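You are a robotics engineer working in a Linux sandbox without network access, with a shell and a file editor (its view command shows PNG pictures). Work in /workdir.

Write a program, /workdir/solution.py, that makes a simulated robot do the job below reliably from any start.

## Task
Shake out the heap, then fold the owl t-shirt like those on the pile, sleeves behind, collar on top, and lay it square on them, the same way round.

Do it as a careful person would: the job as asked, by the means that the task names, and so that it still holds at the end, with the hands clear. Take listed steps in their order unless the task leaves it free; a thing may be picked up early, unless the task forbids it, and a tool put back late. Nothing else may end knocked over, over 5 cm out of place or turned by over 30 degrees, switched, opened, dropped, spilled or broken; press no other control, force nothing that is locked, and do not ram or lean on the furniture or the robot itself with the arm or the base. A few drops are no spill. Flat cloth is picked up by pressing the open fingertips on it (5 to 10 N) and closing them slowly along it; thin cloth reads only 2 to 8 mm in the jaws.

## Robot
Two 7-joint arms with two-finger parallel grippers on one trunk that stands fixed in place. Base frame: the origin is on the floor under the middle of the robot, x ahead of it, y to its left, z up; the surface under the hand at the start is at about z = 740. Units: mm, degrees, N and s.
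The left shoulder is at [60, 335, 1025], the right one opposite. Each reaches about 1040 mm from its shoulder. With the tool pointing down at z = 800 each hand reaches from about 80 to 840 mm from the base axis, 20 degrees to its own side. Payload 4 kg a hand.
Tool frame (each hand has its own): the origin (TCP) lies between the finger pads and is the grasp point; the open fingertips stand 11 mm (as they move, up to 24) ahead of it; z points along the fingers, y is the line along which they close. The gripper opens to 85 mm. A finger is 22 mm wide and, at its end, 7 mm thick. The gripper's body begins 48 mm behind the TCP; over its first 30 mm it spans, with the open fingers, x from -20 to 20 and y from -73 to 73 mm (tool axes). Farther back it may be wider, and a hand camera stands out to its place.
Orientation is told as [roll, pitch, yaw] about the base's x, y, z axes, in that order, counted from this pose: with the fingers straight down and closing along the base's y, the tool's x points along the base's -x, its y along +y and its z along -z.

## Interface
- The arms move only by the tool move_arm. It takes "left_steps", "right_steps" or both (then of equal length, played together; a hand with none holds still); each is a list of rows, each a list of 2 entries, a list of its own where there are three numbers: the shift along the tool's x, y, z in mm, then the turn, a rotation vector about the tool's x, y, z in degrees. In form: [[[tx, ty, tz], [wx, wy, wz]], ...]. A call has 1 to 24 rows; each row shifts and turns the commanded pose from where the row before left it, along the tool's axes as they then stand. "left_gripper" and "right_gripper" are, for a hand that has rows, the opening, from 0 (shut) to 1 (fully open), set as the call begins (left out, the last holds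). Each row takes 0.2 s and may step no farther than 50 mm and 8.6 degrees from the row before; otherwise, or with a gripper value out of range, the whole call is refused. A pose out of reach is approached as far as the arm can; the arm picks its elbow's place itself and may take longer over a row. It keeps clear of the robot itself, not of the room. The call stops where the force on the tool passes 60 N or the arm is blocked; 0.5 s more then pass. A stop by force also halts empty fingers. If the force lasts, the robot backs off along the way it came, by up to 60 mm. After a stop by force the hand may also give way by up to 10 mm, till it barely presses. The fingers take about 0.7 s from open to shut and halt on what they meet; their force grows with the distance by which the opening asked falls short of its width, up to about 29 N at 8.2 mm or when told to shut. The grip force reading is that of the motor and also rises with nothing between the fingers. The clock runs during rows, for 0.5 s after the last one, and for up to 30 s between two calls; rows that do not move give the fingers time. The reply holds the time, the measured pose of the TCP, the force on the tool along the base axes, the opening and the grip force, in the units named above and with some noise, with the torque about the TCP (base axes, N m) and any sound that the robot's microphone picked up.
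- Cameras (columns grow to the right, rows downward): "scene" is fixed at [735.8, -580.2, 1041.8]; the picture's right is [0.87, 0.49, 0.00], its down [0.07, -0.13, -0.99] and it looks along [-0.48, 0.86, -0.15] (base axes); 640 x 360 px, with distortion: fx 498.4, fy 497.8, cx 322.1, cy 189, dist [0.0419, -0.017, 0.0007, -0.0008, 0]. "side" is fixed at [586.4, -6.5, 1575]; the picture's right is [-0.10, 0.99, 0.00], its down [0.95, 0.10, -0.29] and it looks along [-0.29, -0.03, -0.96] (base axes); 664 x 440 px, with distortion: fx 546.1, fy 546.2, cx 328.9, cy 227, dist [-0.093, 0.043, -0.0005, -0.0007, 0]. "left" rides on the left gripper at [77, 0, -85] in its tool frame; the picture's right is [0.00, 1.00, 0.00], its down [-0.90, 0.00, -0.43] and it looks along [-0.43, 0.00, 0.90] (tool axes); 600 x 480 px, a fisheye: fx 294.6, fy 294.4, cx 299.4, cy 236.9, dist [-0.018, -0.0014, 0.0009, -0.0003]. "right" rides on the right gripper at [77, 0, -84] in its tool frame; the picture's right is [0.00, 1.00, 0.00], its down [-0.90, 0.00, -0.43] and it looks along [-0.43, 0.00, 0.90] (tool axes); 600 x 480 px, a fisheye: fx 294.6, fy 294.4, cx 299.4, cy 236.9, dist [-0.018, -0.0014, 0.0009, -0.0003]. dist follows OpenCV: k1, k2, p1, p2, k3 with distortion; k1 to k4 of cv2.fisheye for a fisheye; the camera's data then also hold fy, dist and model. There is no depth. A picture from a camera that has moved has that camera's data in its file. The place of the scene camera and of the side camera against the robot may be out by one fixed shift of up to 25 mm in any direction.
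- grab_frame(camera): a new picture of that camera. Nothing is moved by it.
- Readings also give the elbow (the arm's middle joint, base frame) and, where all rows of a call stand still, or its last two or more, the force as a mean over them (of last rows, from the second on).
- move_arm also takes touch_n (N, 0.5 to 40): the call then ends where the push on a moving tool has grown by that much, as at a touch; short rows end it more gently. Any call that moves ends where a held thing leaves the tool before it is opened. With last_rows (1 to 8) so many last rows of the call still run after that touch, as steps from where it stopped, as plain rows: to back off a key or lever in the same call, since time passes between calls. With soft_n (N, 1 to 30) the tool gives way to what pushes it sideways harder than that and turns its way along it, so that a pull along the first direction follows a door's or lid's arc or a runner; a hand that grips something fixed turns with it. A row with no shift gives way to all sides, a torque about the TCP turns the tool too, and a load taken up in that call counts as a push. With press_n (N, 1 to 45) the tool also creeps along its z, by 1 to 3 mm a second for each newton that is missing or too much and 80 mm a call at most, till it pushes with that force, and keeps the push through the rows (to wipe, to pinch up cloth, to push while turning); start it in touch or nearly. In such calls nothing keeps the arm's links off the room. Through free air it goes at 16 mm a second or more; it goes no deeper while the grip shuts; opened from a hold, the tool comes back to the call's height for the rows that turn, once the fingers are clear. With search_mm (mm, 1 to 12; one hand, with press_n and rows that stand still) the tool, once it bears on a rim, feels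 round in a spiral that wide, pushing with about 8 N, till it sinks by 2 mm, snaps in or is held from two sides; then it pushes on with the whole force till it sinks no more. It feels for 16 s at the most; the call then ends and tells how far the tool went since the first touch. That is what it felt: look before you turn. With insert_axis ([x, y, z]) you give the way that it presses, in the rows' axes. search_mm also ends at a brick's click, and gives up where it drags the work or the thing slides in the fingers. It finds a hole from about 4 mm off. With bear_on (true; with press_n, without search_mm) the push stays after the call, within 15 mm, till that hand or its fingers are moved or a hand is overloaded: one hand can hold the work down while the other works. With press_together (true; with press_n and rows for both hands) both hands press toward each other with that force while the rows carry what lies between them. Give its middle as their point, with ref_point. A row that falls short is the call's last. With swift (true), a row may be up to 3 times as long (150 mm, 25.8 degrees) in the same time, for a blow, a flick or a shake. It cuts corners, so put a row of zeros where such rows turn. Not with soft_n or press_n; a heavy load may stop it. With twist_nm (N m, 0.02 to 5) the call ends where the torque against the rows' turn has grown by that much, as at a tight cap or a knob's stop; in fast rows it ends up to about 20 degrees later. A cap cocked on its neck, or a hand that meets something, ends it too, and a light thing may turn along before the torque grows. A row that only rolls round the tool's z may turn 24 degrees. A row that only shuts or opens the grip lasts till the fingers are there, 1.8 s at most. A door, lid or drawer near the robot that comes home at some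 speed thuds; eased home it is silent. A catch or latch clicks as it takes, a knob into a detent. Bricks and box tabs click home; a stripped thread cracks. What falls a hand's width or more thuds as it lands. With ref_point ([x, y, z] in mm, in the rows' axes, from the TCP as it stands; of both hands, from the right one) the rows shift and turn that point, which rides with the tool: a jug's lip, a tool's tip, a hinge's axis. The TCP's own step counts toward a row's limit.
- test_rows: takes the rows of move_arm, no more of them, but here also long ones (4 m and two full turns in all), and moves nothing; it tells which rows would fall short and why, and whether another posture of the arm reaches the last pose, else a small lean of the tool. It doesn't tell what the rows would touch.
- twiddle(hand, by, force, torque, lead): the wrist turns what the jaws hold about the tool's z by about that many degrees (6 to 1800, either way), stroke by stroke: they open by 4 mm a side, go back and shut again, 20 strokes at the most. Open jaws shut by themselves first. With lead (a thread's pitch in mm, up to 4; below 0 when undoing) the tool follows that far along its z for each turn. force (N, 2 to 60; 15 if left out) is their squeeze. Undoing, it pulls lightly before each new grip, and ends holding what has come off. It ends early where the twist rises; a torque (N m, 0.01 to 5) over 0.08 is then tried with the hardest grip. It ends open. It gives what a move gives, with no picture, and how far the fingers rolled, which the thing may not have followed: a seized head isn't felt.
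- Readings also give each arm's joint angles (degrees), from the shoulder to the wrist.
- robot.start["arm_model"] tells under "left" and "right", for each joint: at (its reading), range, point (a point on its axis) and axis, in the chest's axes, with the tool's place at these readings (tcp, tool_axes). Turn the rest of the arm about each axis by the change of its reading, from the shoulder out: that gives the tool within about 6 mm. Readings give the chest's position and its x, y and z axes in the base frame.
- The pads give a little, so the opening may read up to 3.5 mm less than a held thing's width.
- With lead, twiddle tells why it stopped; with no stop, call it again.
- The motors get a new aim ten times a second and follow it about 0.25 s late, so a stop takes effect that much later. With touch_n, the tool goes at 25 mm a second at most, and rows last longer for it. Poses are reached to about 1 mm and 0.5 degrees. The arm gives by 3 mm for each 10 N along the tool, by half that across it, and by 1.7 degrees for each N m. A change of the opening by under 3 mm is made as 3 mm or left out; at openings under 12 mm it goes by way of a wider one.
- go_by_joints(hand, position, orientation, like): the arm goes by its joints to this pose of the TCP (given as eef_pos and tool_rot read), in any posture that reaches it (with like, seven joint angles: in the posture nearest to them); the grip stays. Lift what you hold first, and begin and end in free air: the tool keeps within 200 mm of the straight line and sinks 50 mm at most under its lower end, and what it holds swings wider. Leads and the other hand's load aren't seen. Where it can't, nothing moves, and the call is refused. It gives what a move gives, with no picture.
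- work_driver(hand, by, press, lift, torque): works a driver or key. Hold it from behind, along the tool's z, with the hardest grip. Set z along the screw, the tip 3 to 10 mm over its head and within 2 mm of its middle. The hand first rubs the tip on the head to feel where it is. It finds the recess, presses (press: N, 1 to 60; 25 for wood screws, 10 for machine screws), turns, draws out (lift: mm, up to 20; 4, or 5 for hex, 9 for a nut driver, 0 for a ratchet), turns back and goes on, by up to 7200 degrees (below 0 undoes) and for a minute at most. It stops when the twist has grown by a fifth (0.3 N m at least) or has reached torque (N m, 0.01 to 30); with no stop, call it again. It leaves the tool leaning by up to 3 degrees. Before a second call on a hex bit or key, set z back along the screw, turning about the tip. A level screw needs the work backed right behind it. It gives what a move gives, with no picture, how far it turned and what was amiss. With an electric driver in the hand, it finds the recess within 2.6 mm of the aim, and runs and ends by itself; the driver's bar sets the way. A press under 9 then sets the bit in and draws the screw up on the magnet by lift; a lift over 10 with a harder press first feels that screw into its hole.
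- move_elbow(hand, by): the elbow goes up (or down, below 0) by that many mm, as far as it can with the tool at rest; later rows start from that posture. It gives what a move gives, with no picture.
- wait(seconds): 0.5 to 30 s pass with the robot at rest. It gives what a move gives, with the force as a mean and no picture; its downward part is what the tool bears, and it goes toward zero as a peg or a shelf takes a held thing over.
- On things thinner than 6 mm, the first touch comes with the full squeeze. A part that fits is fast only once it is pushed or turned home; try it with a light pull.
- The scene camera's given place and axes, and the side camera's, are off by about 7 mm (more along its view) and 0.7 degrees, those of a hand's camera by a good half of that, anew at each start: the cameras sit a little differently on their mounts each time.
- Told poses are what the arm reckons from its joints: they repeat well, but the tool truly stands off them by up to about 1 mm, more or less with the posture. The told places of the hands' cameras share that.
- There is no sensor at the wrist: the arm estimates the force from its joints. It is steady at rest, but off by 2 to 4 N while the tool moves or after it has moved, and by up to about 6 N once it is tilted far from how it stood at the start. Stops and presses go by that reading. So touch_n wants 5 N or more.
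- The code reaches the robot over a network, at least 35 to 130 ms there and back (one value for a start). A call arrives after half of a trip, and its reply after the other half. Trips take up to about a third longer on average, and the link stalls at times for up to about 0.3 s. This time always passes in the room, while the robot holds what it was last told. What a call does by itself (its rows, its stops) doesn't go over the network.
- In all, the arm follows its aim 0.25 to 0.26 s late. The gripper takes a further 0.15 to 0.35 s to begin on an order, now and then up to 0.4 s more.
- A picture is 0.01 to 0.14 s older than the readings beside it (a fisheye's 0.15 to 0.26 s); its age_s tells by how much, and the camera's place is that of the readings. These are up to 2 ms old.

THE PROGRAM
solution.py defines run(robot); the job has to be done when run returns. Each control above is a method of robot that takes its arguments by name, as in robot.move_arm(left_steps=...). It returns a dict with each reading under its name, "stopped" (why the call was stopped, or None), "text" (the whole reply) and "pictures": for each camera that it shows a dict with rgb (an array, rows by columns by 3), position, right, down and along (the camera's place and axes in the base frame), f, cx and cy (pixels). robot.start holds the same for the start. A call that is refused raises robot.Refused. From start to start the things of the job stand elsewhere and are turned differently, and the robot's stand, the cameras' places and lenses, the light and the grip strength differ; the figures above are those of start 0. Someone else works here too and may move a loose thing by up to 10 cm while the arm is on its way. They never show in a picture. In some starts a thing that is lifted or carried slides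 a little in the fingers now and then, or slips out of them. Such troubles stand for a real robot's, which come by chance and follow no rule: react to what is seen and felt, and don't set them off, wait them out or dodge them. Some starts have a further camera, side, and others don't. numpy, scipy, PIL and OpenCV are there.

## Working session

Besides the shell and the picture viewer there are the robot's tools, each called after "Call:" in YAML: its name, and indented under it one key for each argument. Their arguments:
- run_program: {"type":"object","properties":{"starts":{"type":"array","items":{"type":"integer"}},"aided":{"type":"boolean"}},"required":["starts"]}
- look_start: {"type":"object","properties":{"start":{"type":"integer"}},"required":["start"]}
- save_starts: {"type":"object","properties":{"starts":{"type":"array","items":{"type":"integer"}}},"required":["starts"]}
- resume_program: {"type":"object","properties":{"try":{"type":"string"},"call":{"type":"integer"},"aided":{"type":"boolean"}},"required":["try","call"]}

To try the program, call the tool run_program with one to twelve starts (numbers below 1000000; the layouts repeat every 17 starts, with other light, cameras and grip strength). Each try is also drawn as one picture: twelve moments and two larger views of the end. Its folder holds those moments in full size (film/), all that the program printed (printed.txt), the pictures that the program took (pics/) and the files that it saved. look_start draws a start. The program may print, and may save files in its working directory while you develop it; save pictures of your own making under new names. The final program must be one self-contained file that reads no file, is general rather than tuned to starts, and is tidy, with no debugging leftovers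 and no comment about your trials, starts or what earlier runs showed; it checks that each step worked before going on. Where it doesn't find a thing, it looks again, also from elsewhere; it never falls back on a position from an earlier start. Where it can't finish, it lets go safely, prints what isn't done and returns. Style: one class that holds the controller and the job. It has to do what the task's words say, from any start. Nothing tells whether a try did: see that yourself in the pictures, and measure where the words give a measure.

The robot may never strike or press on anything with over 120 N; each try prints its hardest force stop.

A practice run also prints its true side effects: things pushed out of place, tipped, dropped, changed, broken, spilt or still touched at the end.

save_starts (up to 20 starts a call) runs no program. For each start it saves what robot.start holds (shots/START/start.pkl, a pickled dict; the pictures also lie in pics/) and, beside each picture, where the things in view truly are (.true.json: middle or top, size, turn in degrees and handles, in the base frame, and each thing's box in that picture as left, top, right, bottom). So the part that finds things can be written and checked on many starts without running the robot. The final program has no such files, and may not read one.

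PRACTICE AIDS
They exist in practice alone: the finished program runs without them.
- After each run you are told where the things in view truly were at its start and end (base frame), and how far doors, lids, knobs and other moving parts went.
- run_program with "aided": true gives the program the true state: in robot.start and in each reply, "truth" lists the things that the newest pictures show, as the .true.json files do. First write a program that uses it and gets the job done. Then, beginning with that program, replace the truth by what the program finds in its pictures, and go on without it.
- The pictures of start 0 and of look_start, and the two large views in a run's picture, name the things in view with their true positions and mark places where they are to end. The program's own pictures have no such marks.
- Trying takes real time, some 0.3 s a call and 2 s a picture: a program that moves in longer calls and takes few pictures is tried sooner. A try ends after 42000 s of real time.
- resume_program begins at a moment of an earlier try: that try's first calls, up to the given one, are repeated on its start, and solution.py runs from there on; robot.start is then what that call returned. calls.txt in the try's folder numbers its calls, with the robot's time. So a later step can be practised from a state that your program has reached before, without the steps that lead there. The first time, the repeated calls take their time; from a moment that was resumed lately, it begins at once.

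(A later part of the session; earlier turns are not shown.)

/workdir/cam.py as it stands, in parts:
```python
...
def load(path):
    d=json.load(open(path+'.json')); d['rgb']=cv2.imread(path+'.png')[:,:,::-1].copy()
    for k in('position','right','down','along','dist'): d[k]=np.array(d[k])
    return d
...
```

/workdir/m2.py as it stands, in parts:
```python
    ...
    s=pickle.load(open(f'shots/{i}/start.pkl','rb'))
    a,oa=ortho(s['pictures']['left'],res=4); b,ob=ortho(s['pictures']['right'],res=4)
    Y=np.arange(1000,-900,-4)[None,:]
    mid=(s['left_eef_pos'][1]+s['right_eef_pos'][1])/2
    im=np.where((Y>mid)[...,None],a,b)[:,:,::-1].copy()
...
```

View /workdir/view/a.png

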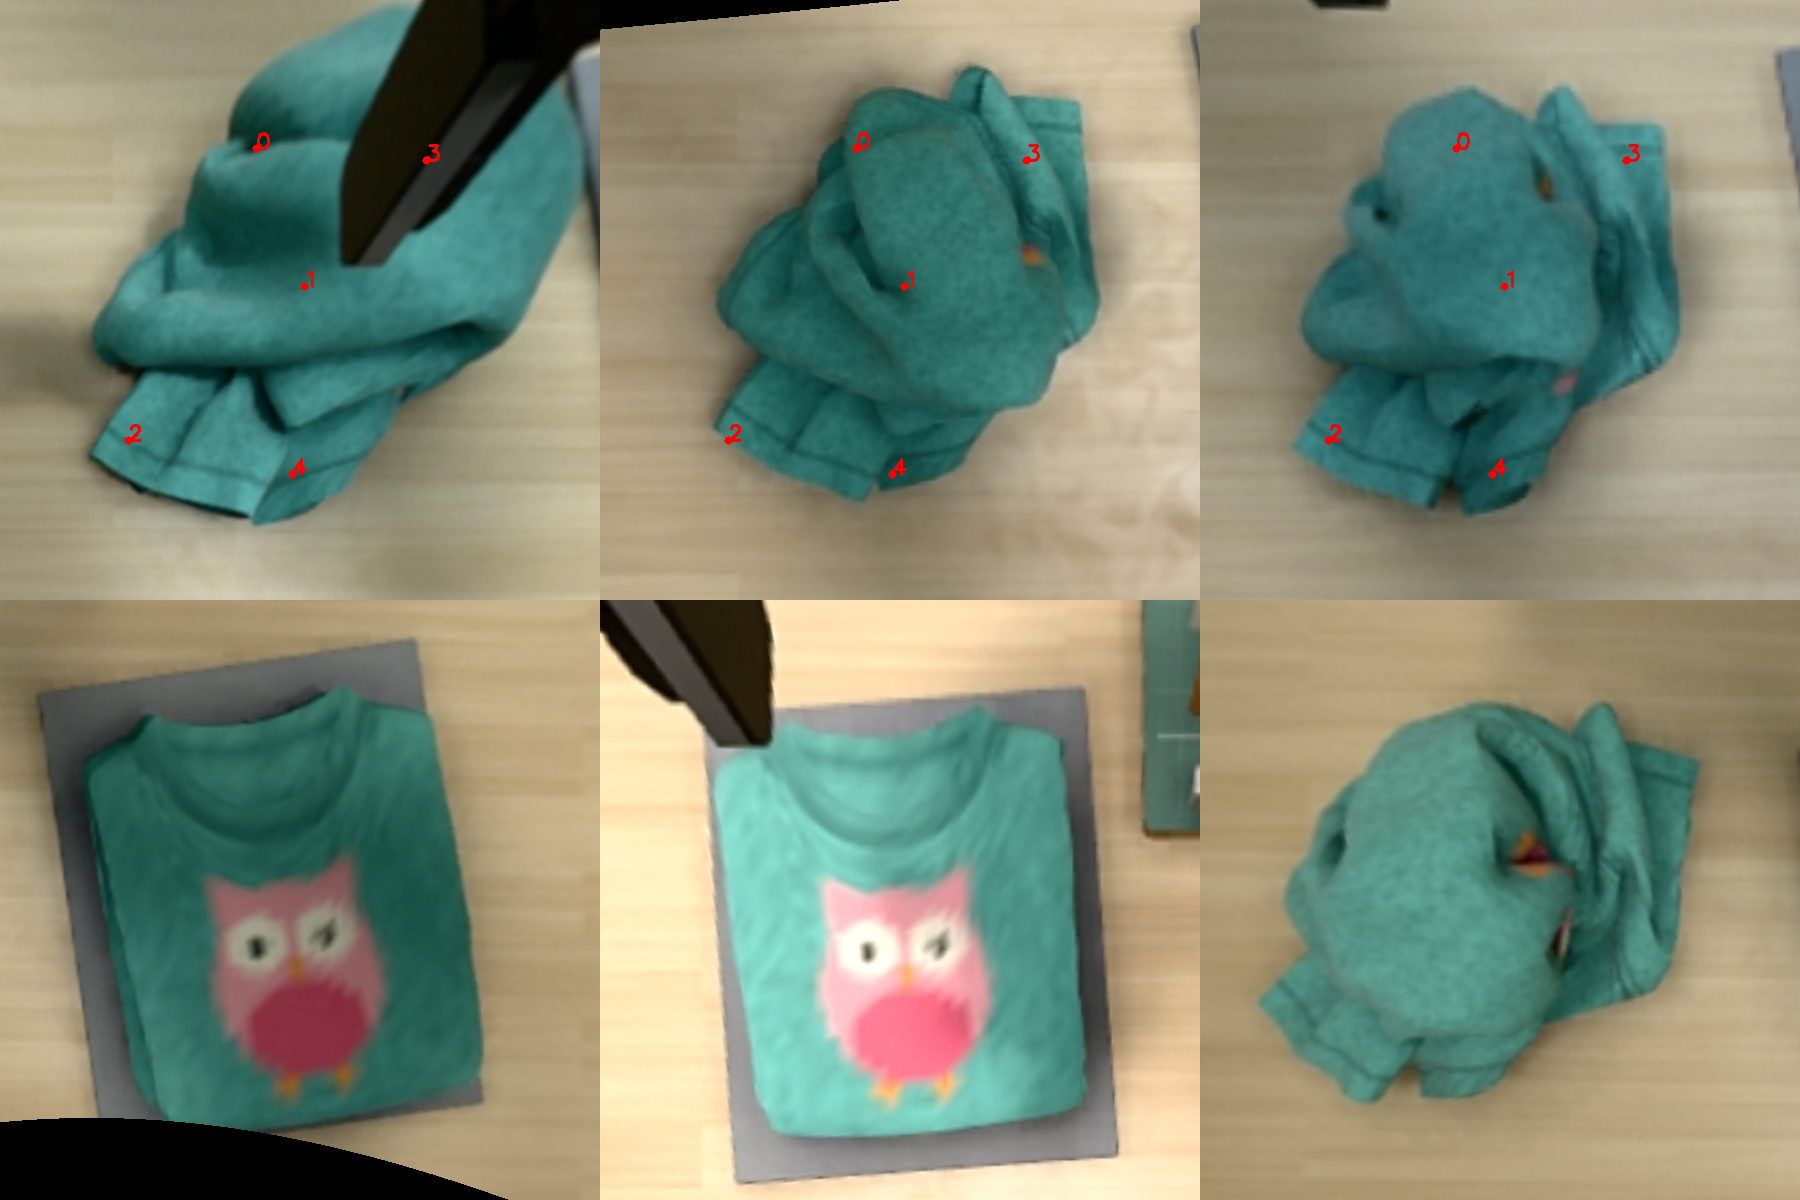

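```bash
cd /workdir && cat > lib.py <<'E'
import time, os, sys, json
import numpy as np
from scipy.spatial.transform import Rotation as Rot, Slerp
R0=np.diag([-1.,1,-1])
H=('left','right')
def rpy(r,p,y): return Rot.from_euler('xyz',[r,p,y],degrees=True).as_matrix()@R0
def tool(yaw,lean=0.,toward=None):
    """yaw about z; lean: fingers point away from the camera's far side (positive = camera on top)"""
    R=rpy(0,0,yaw)
    if toward is None: return R@Rot.from_euler('y',lean,degrees=True).as_matrix()
    a=np.radians(toward); return Rot.from_rotvec(np.radians(lean)*np.array([np.sin(a),-np.cos(a),0])).as_matrix()@R
def V(*a): return np.array(a,float)
def ang(v): return np.degrees(np.arctan2(v[1],v[0]))
def uv(a): return V(np.cos(np.radians(a)),np.sin(np.radians(a)),0)
class B:
    def __init__(s,robot):
        s.r=robot; s.last=robot.start; s.t0=time.time(); s.truth=robot.start.get('truth')
        if 'left_eef_pos' not in s.last: s.last=robot.wait(seconds=0.5)
        s.cmd={h:s.pose(h) for h in H}
    def pose(s,h): return np.array(s.last[h+'_eef_pos']), rpy(*s.last[h+'_tool_rot'])
    def shirt(s): return [t for t in s.truth if t['name'].startswith('owl')][0]
    def rep(s,tag=''):
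        L=s.last
        if L.get('truth'): s.truth=L['truth']
        o=f"[{tag}] t={L['t']} real={time.time()-s.t0:.0f}"
        for h in H: o+=f" | {h[0]} {np.round(L[h+'_eef_pos']).astype(int).tolist()} F{L[h+'_wrist_force']} w{L[h+'_width']} g{L[h+'_finger_force']}"
        print(o)
        for l in L['text'].split('\n'):
            if any(k in l for k in('reach','stop','sound','left the','short','slip','clear')): print('     !',l[:250])
        sys.stdout.flush()
    def tr(s):
        try:
            t=s.shirt(); print('   truth',t['own_corners'],'neck',t['neck'],'open',t['lies_open'],'top',t['top_z'],{k:v for k,v in t.items() if k not in('own_corners','neck','lies_open','top_z','name','box')},flush=True)
        except Exception as e: print('no truth')
    def pic(s,*cs):
        out=[]
        for c in cs:
            g=s.r.grab_frame(camera=c); out.append(g['pictures'][c])
            if g.get('truth'): s.truth=g['truth']
        return out
    def play(s,paths,tag='',grip=None,**kw):
        n=len(next(iter(paths.values())))
        for i in range(0,n,24):
            a=dict(kw)
            for h,path in paths.items():
                p,R=s.cmd[h]; rows=[]
                for q,Q in path[i:i+24]:
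                    rows.append([(R.T@(q-p)).tolist(),Rot.from_matrix(R.T@Q).as_rotvec(degrees=True).tolist()]); p,R=q,Q
                a[h+'_steps']=rows; s.cmd[h]=(p,R)
                if grip is not None: a[h+'_gripper']=(grip[h] if isinstance(grip,dict) else grip)/85
            s.last=s.r.move_arm(**a); s.rep(tag)
            if s.last['stopped'] or 'reach' in s.last['text'] or 'press_n' in kw:
                for h in paths: s.cmd[h]=s.pose(h)
            if s.last['stopped']: return False
        return True
    def go(s,tag='',step=48,turn=8.4,n=1,hold=0,**kw):
        W={h:kw.pop(h) for h in H if h in kw}
        W={h:(w if isinstance(w,list) else [w]) for h,w in W.items()}
        paths={h:[] for h in W}; cur=dict(s.cmd)
        for k in range(len(next(iter(W.values())))):
            m=n; seg={}
            for h in W:
                p,R=cur[h]; q,Q=W[h][k]; Q=R if Q is None else Q; q=p if q is None else np.array(q,float)
                w=Rot.from_matrix(R.T@Q).as_rotvec(); seg[h]=(p,R,q,w); cur[h]=(q,Q)
                m=max(m,np.linalg.norm(q-p)/step,np.degrees(np.linalg.norm(w))/turn)
            m=int(np.ceil(m-1e-6))
            for h,(p,R,q,w) in seg.items():
                paths[h]+=[(p+(q-p)*j/m,R@Rot.from_rotvec(w*j/m).as_matrix()) for j in range(1,m+1)]
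        for h in W: paths[h]+=[paths[h][-1]]*hold
        return s.play(paths,tag,**kw)
    def still(s,hands,n,tag='',**kw): return s.play({h:[s.cmd[h]]*n for h in hands},tag,**kw)
E
cat > solution.py <<'E'
import sys; sys.path.insert(0,'/workdir')
from lib import *
def run(robot):
    b=B(robot); var={435:0,482:1,541:2,477:3}[round(robot.start['left_eef_pos'][0])]
    t=b.shirt(); c=np.array(t['own_corners']); a=ang(c[3]-c[2])+46.8
    print('variant',var,'turn',a)
    pl=c[2]+uv(a-25)*8+uv(a-115)*22; pr=c[3]+uv(a)*8+uv(a-90)*5
    yl=160+a; yr=180+a
    b.go('over',left=[(V(pl[0],pl[1]+150,1000),tool(80)),(V(*pl[:2],880),tool(yl))],right=[(V(pr[0],pr[1]-150,1000),tool(90)),(V(*pr[:2],880),tool(yr))],grip=45)
    b.go('down',left=(V(*pl[:2],775),None),right=(V(*pr[:2],775),None))
    b.pic('left','right')
    if var==0:
        b.still(H,4,'press',press_n=7,grip=0)
    elif var==1:
        b.go('touch',left=(V(*pl[:2],763),None),right=(V(*pr[:2],763),None),n=2)
        b.still(H,3,'shut',grip=0)
    elif var==2:
        b.go('touch',left=(V(*pl[:2],763),None),right=(V(*pr[:2],763),None),n=2)
        for g in (30,15,0): b.still(H,1,'shut',grip=g)
    else:
        b.still(H,2,'press',press_n=7)
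        b.still(H,3,'shut',grip=0)
    b.pic('left','right'); b.tr()
    y=60 if var==0 else 110
    b.go('lift',left=[(V(*pl[:2],850),None),(V(560,y+130,1050),tool(120)),(V(680,y+190,1220),tool(90,35,0))],right=[(V(*pr[:2],850),None),(V(600,y-130,1050),tool(130)),(V(680,y-190,1220),tool(90,35,0))])
    b.pic('scene','side','left','right'); b.tr()
    b.go('stretch',left=(V(680,y+215,1220),None),right=(V(680,y-215,1220),None),step=8)
    b.pic('scene','side'); b.tr()
    if var in(0,2):
        p={h:b.cmd[h] for h in H}
        b.play({h:[(p[h][0]+V(dx,0,dz),p[h][1]) for dx,dz in((70,30),(70,30),(-50,0),(-50,0),(70,30),(70,30),(0,0),(0,0))] for h in H},'shake',swift=True)
        b.pic('scene','side'); b.tr()
    b.go('lay',left=[(V(780,y+215,1150),None),(V(600,y+215,930),None),(V(380,y+215,780),tool(90))],right=[(V(780,y-215,1150),None),(V(600,y-215,930),None),(V(380,y-215,780),tool(90))])
    b.pic('scene','side'); b.tr()
    b.still(H,3,'open',grip=50)
    b.go('up',left=[(V(380,y+230,880),None),(V(420,y+200,1120),tool(45))],right=[(V(380,y-230,880),None),(V(420,y-200,1120),tool(45))],grip=85)
    b.pic('scene','side','left','right'); b.tr()
E
```

```text
(no output)
```

Call:
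run_program:
  starts: [0,12,16,9]
  aided: true

```text
start 0: the program crashed; ended at 14 s after 14 calls; force stops 0; side effects: owl tee is still touched; picture: runs/003_start0/film.png
truly, at the start (base frame, mm): owl t-shirt middle [508.0, -49.0, 772.0], its own corners (two of the hem, then the upper outer ends) [[584.0, -27.0, 741.0], [515.0, -51.0, 741.0], [438.0, 37.0, 741.0], [578.0, -112.0, 741.0]], the middle of its top edge [421.0, -45.0, 745.0], 21% lying open; folded t-shirt middle [520.0, -324.0, 777.0], turned -79.0 degrees; folded t-shirt middle [530.0, -312.0, 756.0], turned -81.0 degrees; pressing mat middle [524.0, -319.0, 743.0], turned -80.0 degrees
truly, at the end (base frame, mm): owl t-shirt middle [506.0, -35.0, 783.0], its own corners (two of the hem, then the upper outer ends) [[585.0, -27.0, 741.0], [504.0, -37.0, 741.0], [460.0, 62.0, 848.0], [580.0, -112.0, 741.0]], the middle of its top edge [417.0, -44.0, 744.0], 22% lying open; folded t-shirt middle [520.0, -324.0, 777.0], turned -79.0 degrees; folded t-shirt middle [530.0, -312.0, 756.0], turned -81.0 degrees; pressing mat middle [524.0, -319.0, 743.0], turned -80.0 degrees
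9, -0.6, 0.0] w45.1 g0.0
     ! right hand out of reach, approached as far as the arm can: row 8 (row 8: joint 6, 7 at its end (1 is at the shoulder); short by 14.0 mm and 6.0 degrees)
[down] t=4.6 real=4 | l [438, 13, 775] F[-0.4, 0.5, 1.5] w45.1 g0.1 | r [584, -117, 774] F[-1.1, -1.1, 0.3] w45.1 g0.0
[press] t=11.0 real=62 | l [438, 12, 767] F[0.5, 0.2, 8.1] w6.8 g3.1 | r [584, -117, 766] F[-1.4, -1.6, 6.3] w0.0 g20.8
   truth [[584.0, -27.0, 741.0], [513.0, -48.0, 741.0], [444.0, 30.0, 741.0], [580.0, -112.0, 740.0]] neck [418.0, -46.0, 745.0] open 0.2 top 846.0 {'centre': [505.0, -47.0, 769.0], 'corners': [[398.0, -27.0, 742.0], [600.0, -130.0, 744.0], [617.0, -76.0, 744.0], [498.0, 58.0, 751.0]]}
[lift] t=12.6 real=76 | l [450, 33, 869] F[0.8, -0.1, -1.3] w3.5 g28.3 | r [587, -115, 856] F[-0.9, -0.7, 0.6] w0.0 g20.5
     ! right hand out of reach, approached as far as the arm can: row 3 (row 3: joint 7 at its end (1 is at the shoulder); short by 12.0 mm and 4.0 degrees)
   truth [[584.0, -27.0, 741.0], [509.0, -44.0, 741.0], [453.0, 53.0, 837.0], [580.0, -112.0, 741.0]] neck [417.0, -45.0, 745.0] open 0.21 top 865.0 {'centre': [505.0, -40.0, 781.0], 'corners': [[384.0, -39.0, 742.0], [601.0, -130.0, 742.0], [617.0, -75.0, 744.0], [458.0, 67.0, 850.0]]}
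[stretch] t=14.0 real=87 | l [457, 42, 880] F[-0.1, -0.4, -1.3] w3.5 g28.6 | r [588, -118, 862] F[-1.5, 0.3, -0.3] w0.0 g20.6
     ! right hand out of reach, approached as far as the arm can: row 2 (row 2: joint 7 at its end (1 is at the shoulder); short by 7.0 mm and 1.0 degrees)
Traceback (most recent call last):
  File "solution.py", line 27, in run
    b.go('stretch',left=(V(680,y+215,1220),None),right=(V(680,y-215,1220),None),step=8)
    ~~~~^^^^^^^^^^^^^^^^^^^^^^^^^^^^^^^^^^^^^^^^^^^^^^^^^^^^^^^^^^^^^^^^^^^^^^^^^^^^^^^
  File "/workdir/lib.py", line 70, in go
    return s.play(paths,tag,**kw)
           ~~~~~~^^^^^^^^^^^^^^^^
  File "/workdir/lib.py", line 51, in play
    s.last=s.r.move_arm(**a); s.rep(tag)
           ~~~~~~~~~~~~^^^^^
Refused: row 1 steps farther than a row can; nothing moved

start 12: the program crashed; ended at 11 s after 15 calls; force stops 0; side effects: owl tee is still touched; picture: runs/003_start12/film.png
truly, at the start (base frame, mm): owl t-shirt middle [577.0, 16.0, 772.0], its own corners (two of the hem, then the upper outer ends) [[656.0, 21.0, 741.0], [584.0, 12.0, 741.0], [527.0, 114.0, 741.0], [633.0, -61.0, 741.0]], the middle of its top edge [493.0, 37.0, 745.0], 21% lying open; folded t-shirt middle [506.0, -305.0, 777.0], turned -88.0 degrees; folded t-shirt middle [516.0, -300.0, 756.0], turned -91.0 degrees; pressing mat middle [511.0, -300.0, 743.0], turned -90.0 degrees
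truly, at the end (base frame, mm): owl t-shirt middle [575.0, 19.0, 775.0], its own corners (two of the hem, then the upper outer ends) [[656.0, 21.0, 741.0], [583.0, 14.0, 741.0], [534.0, 118.0, 799.0], [633.0, -61.0, 741.0]], the middle of its top edge [489.0, 37.0, 745.0], 21% lying open; folded t-shirt middle [516.0, -300.0, 756.0], turned -91.0 degrees; folded t-shirt middle [506.0, -305.0, 777.0], turned -88.0 degrees; pressing mat middle [511.0, -300.0, 743.0], turned -90.0 degrees
at the shoulder); short by 39.0 mm and 0.0 degrees)
[touch] t=6.0 real=12 | l [520, 92, 769] F[1.0, 0.3, 1.0] w45.2 g0.1 | r [632, -81, 797] F[1.0, -0.8, 0.6] w45.2 g0.0
     ! right hand out of reach, approached as far as the arm can: row 1 (row 1: joint 7 at its end (1 is at the shoulder); short by 13.0 mm and 0.0 degrees)
[shut] t=8.6 real=30 | l [520, 92, 770] F[1.3, 0.3, 1.0] w3.6 g39.3 | r [632, -81, 797] F[1.0, -0.9, 0.7] w0.0 g31.6
   truth [[656.0, 21.0, 741.0], [583.0, 14.0, 741.0], [528.0, 110.0, 748.0], [633.0, -61.0, 741.0]] neck [489.0, 37.0, 745.0] open 0.2 top 849.0 {'centre': [575.0, 17.0, 770.0], 'corners': [[473.0, 59.0, 742.0], [649.0, -83.0, 743.0], [678.0, -34.0, 744.0], [592.0, 119.0, 748.0]]}
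[lift] t=9.7 real=39 | l [519, 92, 809] F[1.2, 0.2, -0.5] w3.6 g39.2 | r [633, -81, 806] F[1.6, 0.1, 0.3] w0.0 g32.4
     ! right hand out of reach, approached as far as the arm can: row 1 (row 1: joint 7 at its end (1 is at the shoulder); short by 19.0 mm and 0.0 degrees)
   truth [[656.0, 21.0, 741.0], [583.0, 14.0, 741.0], [529.0, 110.0, 786.0], [633.0, -61.0, 741.0]] neck [489.0, 37.0, 746.0] open 0.2 top 849.0 {'centre': [574.0, 18.0, 774.0], 'corners': [[466.0, 56.0, 742.0], [649.0, -83.0, 743.0], [678.0, -34.0, 744.0], [582.0, 120.0, 743.0]]}
[stretch] t=11.1 real=51 | l [525, 99, 823] F[0.3, -0.3, -1.1] w3.6 g39.9 | r [634, -83, 814] F[2.1, 1.0, 1.5] w0.0 g32.4
     ! right hand out of reach, approached as far as the arm can: row 2 (row 2: joint 7 at its end (1 is at the shoulder); short by 5.0 mm and 0.0 degrees)
Traceback (most recent call last):
  File "solution.py", line 27, in run
    b.go('stretch',left=(V(680,y+215,1220),None),right=(V(680,y-215,1220),None),step=8)
    ~~~~^^^^^^^^^^^^^^^^^^^^^^^^^^^^^^^^^^^^^^^^^^^^^^^^^^^^^^^^^^^^^^^^^^^^^^^^^^^^^^^
  File "/workdir/lib.py", line 70, in go
    return s.play(paths,tag,**kw)
           ~~~~~~^^^^^^^^^^^^^^^^
  File "/workdir/lib.py", line 51, in play
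    s.last=s.r.move_arm(**a); s.rep(tag)
           ~~~~~~~~~~~~^^^^^
Refused: row 1 steps farther than a row can; nothing moved

start 16: the program crashed; ended at 22 s after 17 calls; force stops 0; side effects: owl tee is still touched; picture: runs/003_start16/film.png
truly, at the start (base frame, mm): owl t-shirt middle [530.0, 7.0, 772.0], its own corners (two of the hem, then the upper outer ends) [[609.0, 8.0, 741.0], [536.0, 3.0, 741.0], [485.0, 108.0, 741.0], [581.0, -73.0, 741.0]], the middle of its top edge [447.0, 33.0, 745.0], 21% lying open; folded t-shirt middle [471.0, -298.0, 777.0], turned -86.0 degrees; folded t-shirt middle [483.0, -291.0, 756.0], turned -89.0 degrees; pressing mat middle [476.0, -293.0, 743.0], turned -87.0 degrees
truly, at the end (base frame, mm): owl t-shirt middle [540.0, 17.0, 797.0], its own corners (two of the hem, then the upper outer ends) [[610.0, 9.0, 742.0], [530.0, 19.0, 741.0], [504.0, 129.0, 876.0], [591.0, -78.0, 836.0]], the middle of its top edge [452.0, 15.0, 744.0], 23% lying open; folded t-shirt middle [471.0, -298.0, 777.0], turned -86.0 degrees; folded t-shirt middle [483.0, -291.0, 756.0], turned -89.0 degrees; pressing mat middle [476.0, -293.0, 743.0], turned -87.0 degrees
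 764] F[0.9, -0.9, 2.6] w45.6 g0.6 | r [588, -80, 766] F[-1.0, -0.9, 6.2] w45.6 g1.2
[shut] t=9.4 real=40 | l [479, 85, 766] F[-0.3, -0.4, 6.6] w27.2 g0.7 | r [587, -78, 767] F[-2.5, 0.5, 8.8] w30.0 g2.2
[shut] t=11.7 real=61 | l [480, 85, 766] F[0.2, 0.9, 7.2] w12.8 g1.1 | r [588, -80, 768] F[-1.7, 0.0, 8.8] w14.0 g0.1
[shut] t=17.3 real=123 | l [480, 85, 766] F[0.4, -0.7, 8.0] w4.4 g37.9 | r [588, -78, 768] F[-2.5, 0.5, 8.0] w4.8 g6.6
   truth [[609.0, 8.0, 741.0], [536.0, 4.0, 741.0], [492.0, 102.0, 759.0], [591.0, -77.0, 740.0]] neck [443.0, 29.0, 746.0] open 0.2 top 846.0 {'centre': [532.0, 7.0, 769.0], 'corners': [[426.0, 49.0, 742.0], [576.0, -96.0, 743.0], [640.0, -60.0, 752.0], [540.0, 110.0, 743.0]]}
[lift] t=19.7 real=149 | l [488, 103, 872] F[0.0, -0.8, 1.4] w4.0 g37.6 | r [588, -78, 858] F[-0.1, 0.6, -0.3] w4.4 g4.8
     ! right hand out of reach, approached as far as the arm can: row 3 (row 3: joint 7 at its end (1 is at the shoulder); short by 15.0 mm and 5.0 degrees)
   truth [[610.0, 9.0, 742.0], [531.0, 16.0, 741.0], [497.0, 121.0, 864.0], [590.0, -75.0, 831.0]] neck [449.0, 15.0, 747.0] open 0.22 top 874.0 {'centre': [537.0, 14.0, 794.0], 'corners': [[409.0, 17.0, 742.0], [566.0, -103.0, 810.0], [641.0, -21.0, 786.0], [491.0, 134.0, 859.0]]}
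[stretch] t=21.4 real=168 | l [494, 111, 884] F[-0.2, -1.5, 1.3] w4.0 g38.4 | r [589, -80, 863] F[0.6, 0.4, 0.2] w4.4 g5.2
     ! right hand out of reach, approached as far as the arm can: row 2 (row 2: joint 7 at its end (1 is at the shoulder); short by 8.0 mm and 1.0 degrees)
Traceback (most recent call last):
  File "solution.py", line 27, in run
    b.go('stretch',left=(V(680,y+215,1220),None),right=(V(680,y-215,1220),None),step=8)
    ~~~~^^^^^^^^^^^^^^^^^^^^^^^^^^^^^^^^^^^^^^^^^^^^^^^^^^^^^^^^^^^^^^^^^^^^^^^^^^^^^^^
  File "/workdir/lib.py", line 70, in go
    return s.play(paths,tag,**kw)
           ~~~~~~^^^^^^^^^^^^^^^^
  File "/workdir/lib.py", line 51, in play
    s.last=s.r.move_arm(**a); s.rep(tag)
           ~~~~~~~~~~~~^^^^^
Refused: row 1 steps farther than a row can; nothing moved

start 9: the program crashed; ended at 16 s after 15 calls; force stops 0; side effects: owl tee is still touched; picture: runs/003_start9/film.png
truly, at the start (base frame, mm): owl t-shirt middle [494.0, -12.0, 772.0], its own corners (two of the hem, then the upper outer ends) [[572.0, 4.0, 741.0], [501.0, -14.0, 741.0], [431.0, 79.0, 741.0], [560.0, -80.0, 741.0]], the middle of its top edge [408.0, -1.0, 745.0], 21% lying open; folded t-shirt middle [408.0, -265.0, 777.0], turned -96.0 degrees; folded t-shirt middle [418.0, -268.0, 756.0], turned -99.0 degrees; pressing mat middle [413.0, -261.0, 743.0], turned -97.0 degrees
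truly, at the end (base frame, mm): owl t-shirt middle [505.0, -1.0, 796.0], its own corners (two of the hem, then the upper outer ends) [[573.0, 6.0, 742.0], [501.0, -3.0, 741.0], [431.0, 102.0, 870.0], [571.0, -82.0, 835.0]], the middle of its top edge [419.0, -12.0, 748.0], 22% lying open; folded t-shirt middle [408.0, -265.0, 777.0], turned -96.0 degrees; folded t-shirt middle [418.0, -268.0, 756.0], turned -99.0 degrees; pressing mat middle [413.0, -261.0, 743.0], turned -97.0 degrees
t 6, 7 at its end (1 is at the shoulder); short by 5.0 mm and 2.0 degrees)
[down] t=4.8 real=5 | l [426, 56, 776] F[-0.5, 1.3, 0.1] w45.1 g0.1 | r [566, -85, 774] F[-1.0, 0.2, -0.3] w45.1 g0.0
[press] t=6.0 real=15 | l [427, 56, 770] F[-1.2, 1.8, 0.4] w45.1 g0.1 | r [567, -86, 769] F[-0.8, -0.8, 0.9] w45.1 g0.1
[shut] t=12.1 real=70 | l [426, 56, 770] F[-0.9, 0.8, 0.5] w3.5 g12.9 | r [566, -85, 770] F[-1.6, -1.0, 3.2] w2.4 g31.4
   truth [[572.0, 4.0, 741.0], [501.0, -13.0, 741.0], [424.0, 79.0, 744.0], [567.0, -84.0, 740.0]] neck [406.0, -4.0, 745.0] open 0.21 top 847.0 {'centre': [495.0, -11.0, 769.0], 'corners': [[385.0, 13.0, 742.0], [554.0, -106.0, 743.0], [614.0, -49.0, 744.0], [496.0, 93.0, 747.0]]}
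[lift] t=14.1 real=89 | l [444, 80, 875] F[-1.2, 0.3, -0.1] w3.5 g13.2 | r [569, -82, 863] F[-1.7, -0.4, -0.4] w2.4 g31.2
     ! right hand out of reach, approached as far as the arm can: row 3 (row 3: joint 7 at its end (1 is at the shoulder); short by 14.0 mm and 4.0 degrees)
   truth [[573.0, 6.0, 742.0], [499.0, -6.0, 741.0], [427.0, 98.0, 864.0], [570.0, -80.0, 833.0]] neck [416.0, -16.0, 749.0] open 0.22 top 875.0 {'centre': [504.0, -3.0, 794.0], 'corners': [[376.0, -23.0, 742.0], [549.0, -111.0, 812.0], [609.0, -11.0, 780.0], [430.0, 105.0, 865.0]]}
[stretch] t=15.4 real=103 | l [448, 84, 881] F[-0.1, 1.7, -0.2] w3.5 g12.7 | r [570, -83, 865] F[-1.3, 0.1, -0.8] w2.4 g31.3
     ! right hand out of reach, approached as far as the arm can: row 1 (row 1: joint 7 at its end (1 is at the shoulder); short by 3.0 mm and 0.0 degrees)
Traceback (most recent call last):
  File "solution.py", line 27, in run
    b.go('stretch',left=(V(680,y+215,1220),None),right=(V(680,y-215,1220),None),step=8)
    ~~~~^^^^^^^^^^^^^^^^^^^^^^^^^^^^^^^^^^^^^^^^^^^^^^^^^^^^^^^^^^^^^^^^^^^^^^^^^^^^^^^
  File "/workdir/lib.py", line 70, in go
    return s.play(paths,tag,**kw)
           ~~~~~~^^^^^^^^^^^^^^^^
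  File "/workdir/lib.py", line 51, in play
    s.last=s.r.move_arm(**a); s.rep(tag)
           ~~~~~~~~~~~~^^^^^
Refused: row 1 steps farther than a row can; nothing moved
```

```bash
cd /workdir; ls runs
```

```text
002_start0
003_start0
003_start12
003_start16
003_start9
```

```bash
cd /workdir && for s in 0 12 16 9; do echo == $s; grep -v 'truth\|File\|\^' runs/003_start$s/printed.txt | head -12 | cut -c1-220; stat -c '%y %n' runs/003_start$s/solution.py runs/003_start$s/printed.txt; done; python3 - <<'E'
import pickle
for i in range(17):
    s=pickle.load(open(f'shots/{i}/start.pkl','rb')); print(i,s['left_joint angles'],s['right_joint angles'],s['left_tool_rot'],s['right_tool_rot'])
E
```

```text
== 0
variant 0 turn 0.016278846144139436
[over] t=2.6 real=1 | l [436, 159, 1024] F[-1.0, -0.1, -0.6] w45.1 g0.0 | r [529, -240, 1036] F[-0.9, -0.6, 0.0] w45.1 g0.0
     ! right hand out of reach, approached as far as the arm can: row 8 (row 8: joint 6, 7 at its end (1 is at the shoulder); short by 14.0 mm and 6.0 degrees)
[down] t=4.6 real=4 | l [438, 13, 775] F[-0.4, 0.5, 1.5] w45.1 g0.1 | r [584, -117, 774] F[-1.1, -1.1, 0.3] w45.1 g0.0
[press] t=11.0 real=62 | l [438, 12, 767] F[0.5, 0.2, 8.1] w6.8 g3.1 | r [584, -117, 766] F[-1.4, -1.6, 6.3] w0.0 g20.8
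[lift] t=12.6 real=76 | l [450, 33, 869] F[0.8, -0.1, -1.3] w3.5 g28.3 | r [587, -115, 856] F[-0.9, -0.7, 0.6] w0.0 g20.5
     ! right hand out of reach, approached as far as the arm can: row 3 (row 3: joint 7 at its end (1 is at the shoulder); short by 12.0 mm and 4.0 degrees)
[stretch] t=14.0 real=87 | l [457, 42, 880] F[-0.1, -0.4, -1.3] w3.5 g28.6 | r [588, -118, 862] F[-1.5, 0.3, -0.3] w0.0 g20.6
     ! right hand out of reach, approached as far as the arm can: row 2 (row 2: joint 7 at its end (1 is at the shoulder); short by 7.0 mm and 1.0 degrees)
Traceback (most recent call last):
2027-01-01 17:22:09.637495452 +0000 runs/003_start0/solution.py
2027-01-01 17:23:38.512835059 +0000 runs/003_start0/printed.txt
== 12
variant 1 turn -11.996111682338224
[over] t=2.8 real=1 | l [510, 244, 1005] F[0.7, 0.0, 0.0] w45.2 g0.0 | r [567, -179, 1032] F[1.5, 0.1, 0.8] w45.2 g0.1
     ! right hand out of reach, approached as far as the arm can: row 8 (row 8: joint 6, 7 at its end (1 is at the shoulder); short by 21.0 mm and 8.0 degrees)
[down] t=5.0 real=4 | l [520, 92, 774] F[0.7, 0.1, 0.0] w45.2 g0.0 | r [628, -82, 809] F[0.2, 0.3, 1.2] w45.2 g0.1
     ! right hand out of reach, approached as far as the arm can: row 7 (row 7: joint 7 at its end (1 is at the shoulder); short by 39.0 mm and 0.0 degrees)
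[touch] t=6.0 real=12 | l [520, 92, 769] F[1.0, 0.3, 1.0] w45.2 g0.1 | r [632, -81, 797] F[1.0, -0.8, 0.6] w45.2 g0.0
     ! right hand out of reach, approached as far as the arm can: row 1 (row 1: joint 7 at its end (1 is at the shoulder); short by 13.0 mm and 0.0 degrees)
[shut] t=8.6 real=30 | l [520, 92, 770] F[1.3, 0.3, 1.0] w3.6 g39.3 | r [632, -81, 797] F[1.0, -0.9, 0.7] w0.0 g31.6
[lift] t=9.7 real=39 | l [519, 92, 809] F[1.2, 0.2, -0.5] w3.6 g39.2 | r [633, -81, 806] F[1.6, 0.1, 0.3] w0.0 g32.4
     ! right hand out of reach, approached as far as the arm can: row 1 (row 1: joint 7 at its end (1 is at the shoulder); short by 19.0 mm and 0.0 degrees)
[stretch] t=11.1 real=51 | l [525, 99, 823] F[0.3, -0.3, -1.1] w3.6 g39.9 | r [634, -83, 814] F[2.1, 1.0, 1.5] w0.0 g32.4
     ! right hand out of reach, approached as far as the arm can: row 2 (row 2: joint 7 at its end (1 is at the shoulder); short by 5.0 mm and 0.0 degrees)
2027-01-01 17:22:10.520988104 +0000 runs/003_start12/solution.py
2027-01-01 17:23:03.111916360 +0000 runs/003_start12/printed.txt
== 16
variant 2 turn -15.259113819258367
[over] t=2.9 real=1 | l [494, 247, 1000] F[0.4, 0.4, 1.2] w45.2 g0.1 | r [540, -195, 1034] F[-0.2, 0.2, 0.8] w45.2 g0.2
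     ! right hand out of reach, approached as far as the arm can: row 8 (row 8: joint 6, 7 at its end (1 is at the shoulder); short by 11.0 mm and 5.0 degrees)
[down] t=5.4 real=7 | l [478, 86, 776] F[0.4, -0.6, 0.6] w45.2 g0.0 | r [587, -80, 775] F[-1.3, 0.0, 0.9] w45.2 g0.0
[touch] t=6.9 real=18 | l [479, 86, 764] F[0.9, -0.9, 2.6] w45.6 g0.6 | r [588, -80, 766] F[-1.0, -0.9, 6.2] w45.6 g1.2
[shut] t=9.4 real=40 | l [479, 85, 766] F[-0.3, -0.4, 6.6] w27.2 g0.7 | r [587, -78, 767] F[-2.5, 0.5, 8.8] w30.0 g2.2
[shut] t=11.7 real=61 | l [480, 85, 766] F[0.2, 0.9, 7.2] w12.8 g1.1 | r [588, -80, 768] F[-1.7, 0.0, 8.8] w14.0 g0.1
[shut] t=17.3 real=123 | l [480, 85, 766] F[0.4, -0.7, 8.0] w4.4 g37.9 | r [588, -78, 768] F[-2.5, 0.5, 8.0] w4.8 g6.6
[lift] t=19.7 real=149 | l [488, 103, 872] F[0.0, -0.8, 1.4] w4.0 g37.6 | r [588, -78, 858] F[-0.1, 0.6, -0.3] w4.4 g4.8
     ! right hand out of reach, approached as far as the arm can: row 3 (row 3: joint 7 at its end (1 is at the shoulder); short by 15.0 mm and 5.0 degrees)
[stretch] t=21.4 real=168 | l [494, 111, 884] F[-0.2, -1.5, 1.3] w4.0 g38.4 | r [589, -80, 863] F[0.6, 0.4, 0.2] w4.4 g5.2
     ! right hand out of reach, approached as far as the arm can: row 2 (row 2: joint 7 at its end (1 is at the shoulder); short by 8.0 mm and 1.0 degrees)
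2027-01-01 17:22:09.964506256 +0000 runs/003_start16/solution.py
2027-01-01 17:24:59.852838490 +0000 runs/003_start16/printed.txt
== 9
variant 3 turn -4.1468630539735045
[over] t=2.8 real=1 | l [441, 220, 1004] F[0.2, 0.9, 0.5] w45.1 g0.1 | r [531, -205, 1024] F[-0.4, 0.0, 0.3] w45.1 g0.0
     ! right hand out of reach, approached as far as the arm can: row 8 (row 8: joint 6, 7 at its end (1 is at the shoulder); short by 5.0 mm and 2.0 degrees)
[down] t=4.8 real=5 | l [426, 56, 776] F[-0.5, 1.3, 0.1] w45.1 g0.1 | r [566, -85, 774] F[-1.0, 0.2, -0.3] w45.1 g0.0
[press] t=6.0 real=15 | l [427, 56, 770] F[-1.2, 1.8, 0.4] w45.1 g0.1 | r [567, -86, 769] F[-0.8, -0.8, 0.9] w45.1 g0.1
[shut] t=12.1 real=70 | l [426, 56, 770] F[-0.9, 0.8, 0.5] w3.5 g12.9 | r [566, -85, 770] F[-1.6, -1.0, 3.2] w2.4 g31.4
[lift] t=14.1 real=89 | l [444, 80, 875] F[-1.2, 0.3, -0.1] w3.5 g13.2 | r [569, -82, 863] F[-1.7, -0.4, -0.4] w2.4 g31.2
     ! right hand out of reach, approached as far as the arm can: row 3 (row 3: joint 7 at its end (1 is at the shoulder); short by 14.0 mm and 4.0 degrees)
[stretch] t=15.4 real=103 | l [448, 84, 881] F[-0.1, 1.7, -0.2] w3.5 g12.7 | r [570, -83, 865] F[-1.3, 0.1, -0.8] w2.4 g31.3
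     ! right hand out of reach, approached as far as the arm can: row 1 (row 1: joint 7 at its end (1 is at the shoulder); short by 3.0 mm and 0.0 degrees)
Traceback (most recent call last):
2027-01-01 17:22:10.275793479 +0000 runs/003_start9/solution.py
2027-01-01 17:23:54.793587475 +0000 runs/003_start9/printed.txt
0 [-2.7, 18.9, -40.6, 81.2, 12.2, 84.4, 142.5] [-14.6, 14.7, -47.4, 82.8, 10.8, 87.1, 147.8] [0.0, 0.1, -0.1] [0.0, 0.0, 0.1]
1 [20.6, 35.7, -20.1, 46.8, 11.7, 98.9, 144.7] [45.0, 24.5, 86.4, 100.0, -24.9, 79.4, -134.1] [0.0, 0.0, 0.1] [0.0, 0.0, 0.1]
2 [-35.6, 24.5, -65.4, 81.4, 22.1, 87.9, 151.5] [20.6, 23.7, -18.3, 79.4, 7.4, 78.1, 141.0] [-0.1, 0.0, 0.1] [0.0, 0.0, 0.1]
3 [-11.8, 29.2, -47.7, 77.4, 21.3, 82.6, 145.1] [-0.6, 20.4, -40.5, 80.8, 13.2, 83.6, 140.4] [0.0, 0.0, 0.0] [0.0, 0.0, 0.0]
4 [-0.9, 20.9, 32.9, 81.4, -11.3, 81.0, -146.2] [34.7, 16.7, -10.8, 83.2, 3.2, 80.3, 134.4] [0.0, 0.0, 0.0] [0.0, -0.1, 0.0]
5 [0.1, 33.0, -39.9, 72.9, 20.7, 81.2, 141.6] [38.1, 25.2, 68.2, 79.6, -23.4, 90.3, -152.1] [0.0, 0.0, 0.0] [0.0, -0.1, 0.1]
6 [-6.6, 28.5, 38.4, 76.3, -17.5, 81.1, -135.8] [49.3, 23.7, 1.3, 77.6, -0.5, 78.8, 131.9] [0.0, 0.0, 0.0] [0.0, 0.0, 0.0]
7 [-4.5, 17.0, -38.9, 85.2, 10.7, 81.5, 145.3] [-21.9, 32.5, -62.7, 80.5, 28.6, 83.9, 140.1] [0.0, -0.1, 0.0] [0.1, -0.1, 0.0]
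8 [6.9, 18.1, -29.3, 76.6, 8.7, 87.5, 144.7] [-25.3, 30.8, -59.2, 88.7, 27.0, 75.9, 143.0] [-0.1, 0.0, -0.1] [0.0, -0.1, 0.0]
9 [-19.7, 22.6, -41.5, 90.7, 15.6, 72.6, 155.7] [5.6, 19.3, -31.8, 79.7, 10.1, 83.9, 142.9] [0.0, 0.1, -0.1] [0.0, 0.0, 0.0]
10 [-40.6, 26.6, -70.0, 88.2, 25.1, 82.8, 149.4] [1.1, 21.7, -38.8, 84.5, 13.7, 78.6, 139.4] [0.0, 0.0, 0.0] [0.0, 0.0, 0.1]
11 [23.1, 24.1, -18.5, 65.0, 7.5, 92.1, 140.2] [-41.9, 39.2, -72.2, 82.4, 37.2, 84.8, 150.6] [0.0, 0.0, 0.1] [0.0, -0.1, 0.1]
12 [-17.6, 22.9, -40.5, 89.1, 15.3, 73.6, 155.0] [7.2, 20.9, -33.1, 76.2, 11.3, 86.1, 140.7] [0.0, 0.0, 0.0] [0.0, 0.0, 0.0]
13 [7.7, 19.4, -30.6, 75.1, 9.7, 88.1, 142.9] [-10.0, 16.8, -45.8, 82.4, 12.1, 85.7, 144.5] [0.0, 0.0, 0.0] [0.0, -0.1, 0.0]
14 [5.2, 13.0, 27.0, 85.0, -6.0, 83.6, -158.2] [33.6, 15.8, -10.9, 84.6, 3.0, 79.9, 135.4] [-0.2, 0.1, 0.1] [0.0, -0.1, 0.0]
15 [25.2, 39.1, -18.2, 46.1, 11.4, 96.0, 141.8] [29.4, 24.0, 55.0, 88.2, -20.0, 78.1, -152.6] [0.0, 0.0, 0.0] [0.0, -0.1, 0.0]
16 [-30.4, 44.5, -73.4, 79.7, 42.3, 86.0, 139.4] [5.8, 20.4, -34.7, 73.7, 11.5, 89.4, 141.2] [0.0, 0.0, 0.0] [0.0, 0.0, 0.0]
```

```bash
cd /workdir && cat > lib.py <<'E'
import time, os, sys, json
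import numpy as np
from scipy.spatial.transform import Rotation as Rot
R0=np.diag([-1.,1,-1])
H=('left','right')
SH={'left':np.array([60,335,1025.]),'right':np.array([60,-335,1025.])}
def rpy(r,p,y): return Rot.from_euler('xyz',[r,p,y],degrees=True).as_matrix()@R0
def V(*a): return np.array(a,float)
def ang(v): return np.degrees(np.arctan2(v[1],v[0]))
def uv(a): return V(np.cos(np.radians(a)),np.sin(np.radians(a)))
def wrap(a,c=0,per=360): return (a-c+per/2)%per-per/2+c
# pose: x,y,z,yaw,lean_x,lean_y
def P(xy,z,yaw,lean=(0,0)): return V(xy[0],xy[1],z,yaw,lean[0],lean[1])
def rot(q): return Rot.from_rotvec([q[5],-q[4],0],degrees=True).as_matrix()@rpy(0,0,q[3])
def unrot(p,R,near):
    z=R[:,2]; a=np.degrees(np.arccos(np.clip(-z[2],-1,1))); l=z[:2]/(np.hypot(*z[:2])+1e-12)*a
    Y=Rot.from_rotvec([l[1],-l[0],0],degrees=True).as_matrix().T@R@R0
    return V(*p,wrap(ang(Y[:,0]),near),*l)
def strain(h,q):
    """mm by which the wrist is beyond comfortable reach, and wrist bend with the elbow up"""
    z=rot(q)[:,2]; w=q[:3]-310*z-SH[h]; d=np.linalg.norm(w)
    dd=np.clip(d,250,733); u=w/d; up=V(0,0,1)-u*u[2]; up/=np.linalg.norm(up)
    a=(421**2-314.5**2+dd*dd)/(2*dd); e=u*a+up*np.sqrt(max(421**2-a*a,0)); f=u*dd-e
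    return d, np.degrees(np.arccos(np.clip(f@z/314.5,-1,1)))
def ok(h,q):
    d,b=strain(h,q); return 270<d<715 and b<108
def autolean(h,q,axis=None,maxl=75):
    q=q.copy()
    if ok(h,q): return q
    r=q[:2]-SH[h][:2]; r/=np.linalg.norm(r)
    if axis is not None: r=axis*np.sign(axis@r)
    base=q[4:].copy()
    for l in range(2,maxl,2):
        q[4:]=base+r*l
        if ok(h,q): break
    return q
class B:
    def __init__(s,robot):
        s.r=robot; s.last=robot.start; s.t0=time.time(); s.truth=robot.start.get('truth')
        if 'left_eef_pos' not in s.last: s.last=robot.wait(seconds=0.5)
        s.cmd={h:s.pose(h) for h in H}
    def pose(s,h):
        p=np.array(s.last[h+'_eef_pos']); R=rpy(*s.last[h+'_tool_rot']); q7=s.last[h+'_joint angles'][6]
        return unrot(p,R,180+ang(p-310*R[:,2]-SH[h])+(q7 if h=='right' else -q7))
    def shirt(s): return [t for t in s.truth if t['name'].startswith('owl')][0]
    def rep(s,tag=''):
        L=s.last
        if L.get('truth'): s.truth=L['truth']
        o=f"[{tag}] t={L['t']} real={time.time()-s.t0:.0f}"
        for h in H: o+=f" | {h[0]} {np.round(s.pose(h)).astype(int).tolist()} F{L[h+'_wrist_force']} w{L[h+'_width']} g{L[h+'_finger_force']}"
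        print(o)
        for l in L['text'].split('\n'):
            if any(k in l for k in('reach','stop','sound','left the','short','slip','clear')): print('     !',l[:250],L['left_joint angles'],L['right_joint angles'])
        sys.stdout.flush()
    def tr(s):
        try:
            t=s.shirt(); print('   truth',np.array(t['own_corners'],int).tolist(),'neck',t['neck'],'open',t['lies_open'],'top',t['top_z'],flush=True)
        except Exception as e: print('no truth')
    def pic(s,*cs):
        out=[]
        for c in cs:
            g=s.r.grab_frame(camera=c); out.append(g['pictures'][c])
            if g.get('truth'): s.truth=g['truth']
        return out
    def play(s,paths,tag='',grip=None,**kw):
        n=len(next(iter(paths.values()))); i=0; fails=0
        while i<n:
            a=dict(kw)
            for h,path in paths.items():
                p=s.cmd[h]; rows=[]
                for q in path[i:i+24]:
                    R=rot(p); rows.append([(R.T@(q-p)[:3]).tolist(),Rot.from_matrix(R.T@rot(q)).as_rotvec(degrees=True).tolist()]); p=q
                a[h+'_steps']=rows; s.cmd[h]=p
                if grip is not None: a[h+'_gripper']=(grip[h] if isinstance(grip,dict) else grip)/85
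            s.last=s.r.move_arm(**a); s.rep(tag); i+=24
            short='out of reach' in s.last['text']
            if s.last['stopped'] or short:
                for h in paths: s.cmd[h]=s.pose(h)
                return False
            if 'press_n' in kw:
                for h in paths: s.cmd[h]=s.pose(h)
        return True
    def go(s,tag='',step=48,turn=8.4,n=1,hold=0,lean=True,**kw):
        W={h:kw.pop(h) for h in H if h in kw}
        W={h:(w if isinstance(w,list) else [w]) for h,w in W.items()}
        paths={h:[] for h in W}; cur=dict(s.cmd)
        for k in range(len(next(iter(W.values())))):
            m=n; seg={}
            for h in W:
                p=cur[h]; q=autolean(h,W[h][k]) if lean else W[h][k]; seg[h]=(p,q); cur[h]=q
                m=max(m,np.linalg.norm((q-p)[:3])/step,np.linalg.norm((q-p)[3:])/turn)
            m=int(np.ceil(m-1e-6))
            while True:
                new={h:[p+(q-p)*j/m for j in range(m+1)] for h,(p,q) in seg.items()}
                if max(np.degrees(Rot.from_matrix(rot(a).T@rot(b)).magnitude()) for w in new.values() for a,b in zip(w,w[1:]))<=turn+.1: break
                m+=1
            for h in W: paths[h]+=new[h][1:]
        for h in W: paths[h]+=[paths[h][-1]]*hold
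        return s.play(paths,tag,**kw)
    def still(s,hands,n,tag='',**kw): return s.play({h:[s.cmd[h]]*n for h in hands},tag,**kw)
    def at(s,h,xy=None,z=None,yaw=None,lean=None):
        q=s.cmd[h].copy()
        if xy is not None: q[:2]=xy
        if z is not None: q[2]=z
        if yaw is not None: q[3]=yaw
        if lean is not None: q[4:]=lean
        return q
IDS={(435,147):0,(540,65):1,(466,281):2,(507,195):3,(475,506):4,(525,138):5,(489,572):6,(430,164):7,(440,133):8,(477,260):9,(458,292):10,(455,63):11,(482,251):12,(443,123):13,(449,436):14,(543,24):15,(541,278):16}
def layout(robot):
    p=robot.start['left_eef_pos']; return IDS[min(IDS,key=lambda k:np.hypot(k[0]-p[0],k[1]-p[1]))]
EDGE={0:(290,370),1:(395,165),2:(240,520),3:(345,410),4:(395,660),5:(345,320),6:(245,915),7:(345,415),8:(190,365),9:(240,410),10:(195,475),11:(195,315),12:(295,465),13:(245,370),14:(190,570),15:(190,265),16:(245,470)}
E
cat > solution.py <<'E'
import sys; sys.path.insert(0,'/workdir')
from lib import *
def run(robot):
    b=B(robot); L=layout(robot); x0,y1=EDGE[L]
    # opening, z, shake, way
    op,zg,shake,way={0:(45,766,0,0),12:(45,766,1,0),16:(35,767,2,0),9:(35,769,1,0),2:(45,768,0,1),10:(35,766,1,1),7:(35,766,2,1),13:(45,770,2,0),8:(30,766,3,0),11:(45,768,3,1),5:(35,768,1,0),3:(35,766,3,0)}[L]
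    t=b.shirt(); c=np.array(t['own_corners'])[:,:2]; a=ang(c[3]-c[2])+46.8
    print('layout',L,'turn',a,op,zg,shake,way,b.cmd)
    pl=c[2]+uv(a-25)*8+uv(a-115)*22; pr=c[3]+uv(a)*12+uv(a-90)*12
    yl=160+a; yr=180+a
    b.go('over',left=[P(pl+V(0,150),1000,yl),P(pl,880,yl)],right=[P(pr-V(0,150),1000,yr),P(pr,880,yr)],grip=op)
    b.go('down',left=[P(pl,780,yl),P(pl,zg,yl)],right=[P(pr,780,yr),P(pr,zg,yr)],n=2)
    b.still(H,1,'shut',grip=0)
    y=y1-280; xs=min(x0+330,650)
    def two(x,half,z,yaw=90): return dict(left=P((x,y+half),z,yaw),right=P((x,y-half),z,yaw+20))
    def seq(*w): return {h:[k[h] for k in w] for h in H}
    b.go('lift',**seq(dict(left=P(pl,850,yl),right=P(pr,850,yr)),two(xs-50,130,1030,120),two(xs,180,1200)))
    b.pic('scene','side'); b.tr()
    b.go('stretch',**two(xs,210,1200),step=10,hold=2)
    b.pic('scene','side'); b.tr()
    if shake:
        p=dict(b.cmd)
        m={1:((70,30),(70,30),(-50,0),(-50,0),(70,30),(70,30),(0,0),(0,0)),2:((0,-110),(0,0),(0,-110),(0,0),(0,-110),(0,0),(0,0)),3:((50,0),(-90,0),(50,0),(-90,0),(50,0),(0,0),(0,0))}[shake]
        b.play({h:[p[h]+V(dx,0,dz,0,0,0) for dx,dz in m] for h in H},'shake',swift=True)
        b.pic('scene','side'); b.tr()
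    if way==0: b.go('lay',**seq(two(x0+530,210,1130),two(x0+330,210,930),two(x0+70,210,785)))
    else: b.go('lay',**seq(two(x0+40,210,1180),two(x0+80,210,1080),two(x0+250,210,900),two(x0+500,210,785)))
    b.pic('scene','side'); b.tr()
    b.still(H,1,'open',grip=50)
    b.go('up',left=[b.at('left',z=880),P((x0+230,y+170),1130,150)],right=[b.at('right',z=880),P((x0+230,y-170),1130,200)],grip=85)
    b.pic('scene','side','left','right'); b.tr()
    print('\n'*3+' '*3000)
E
```

```text
(no output)
```

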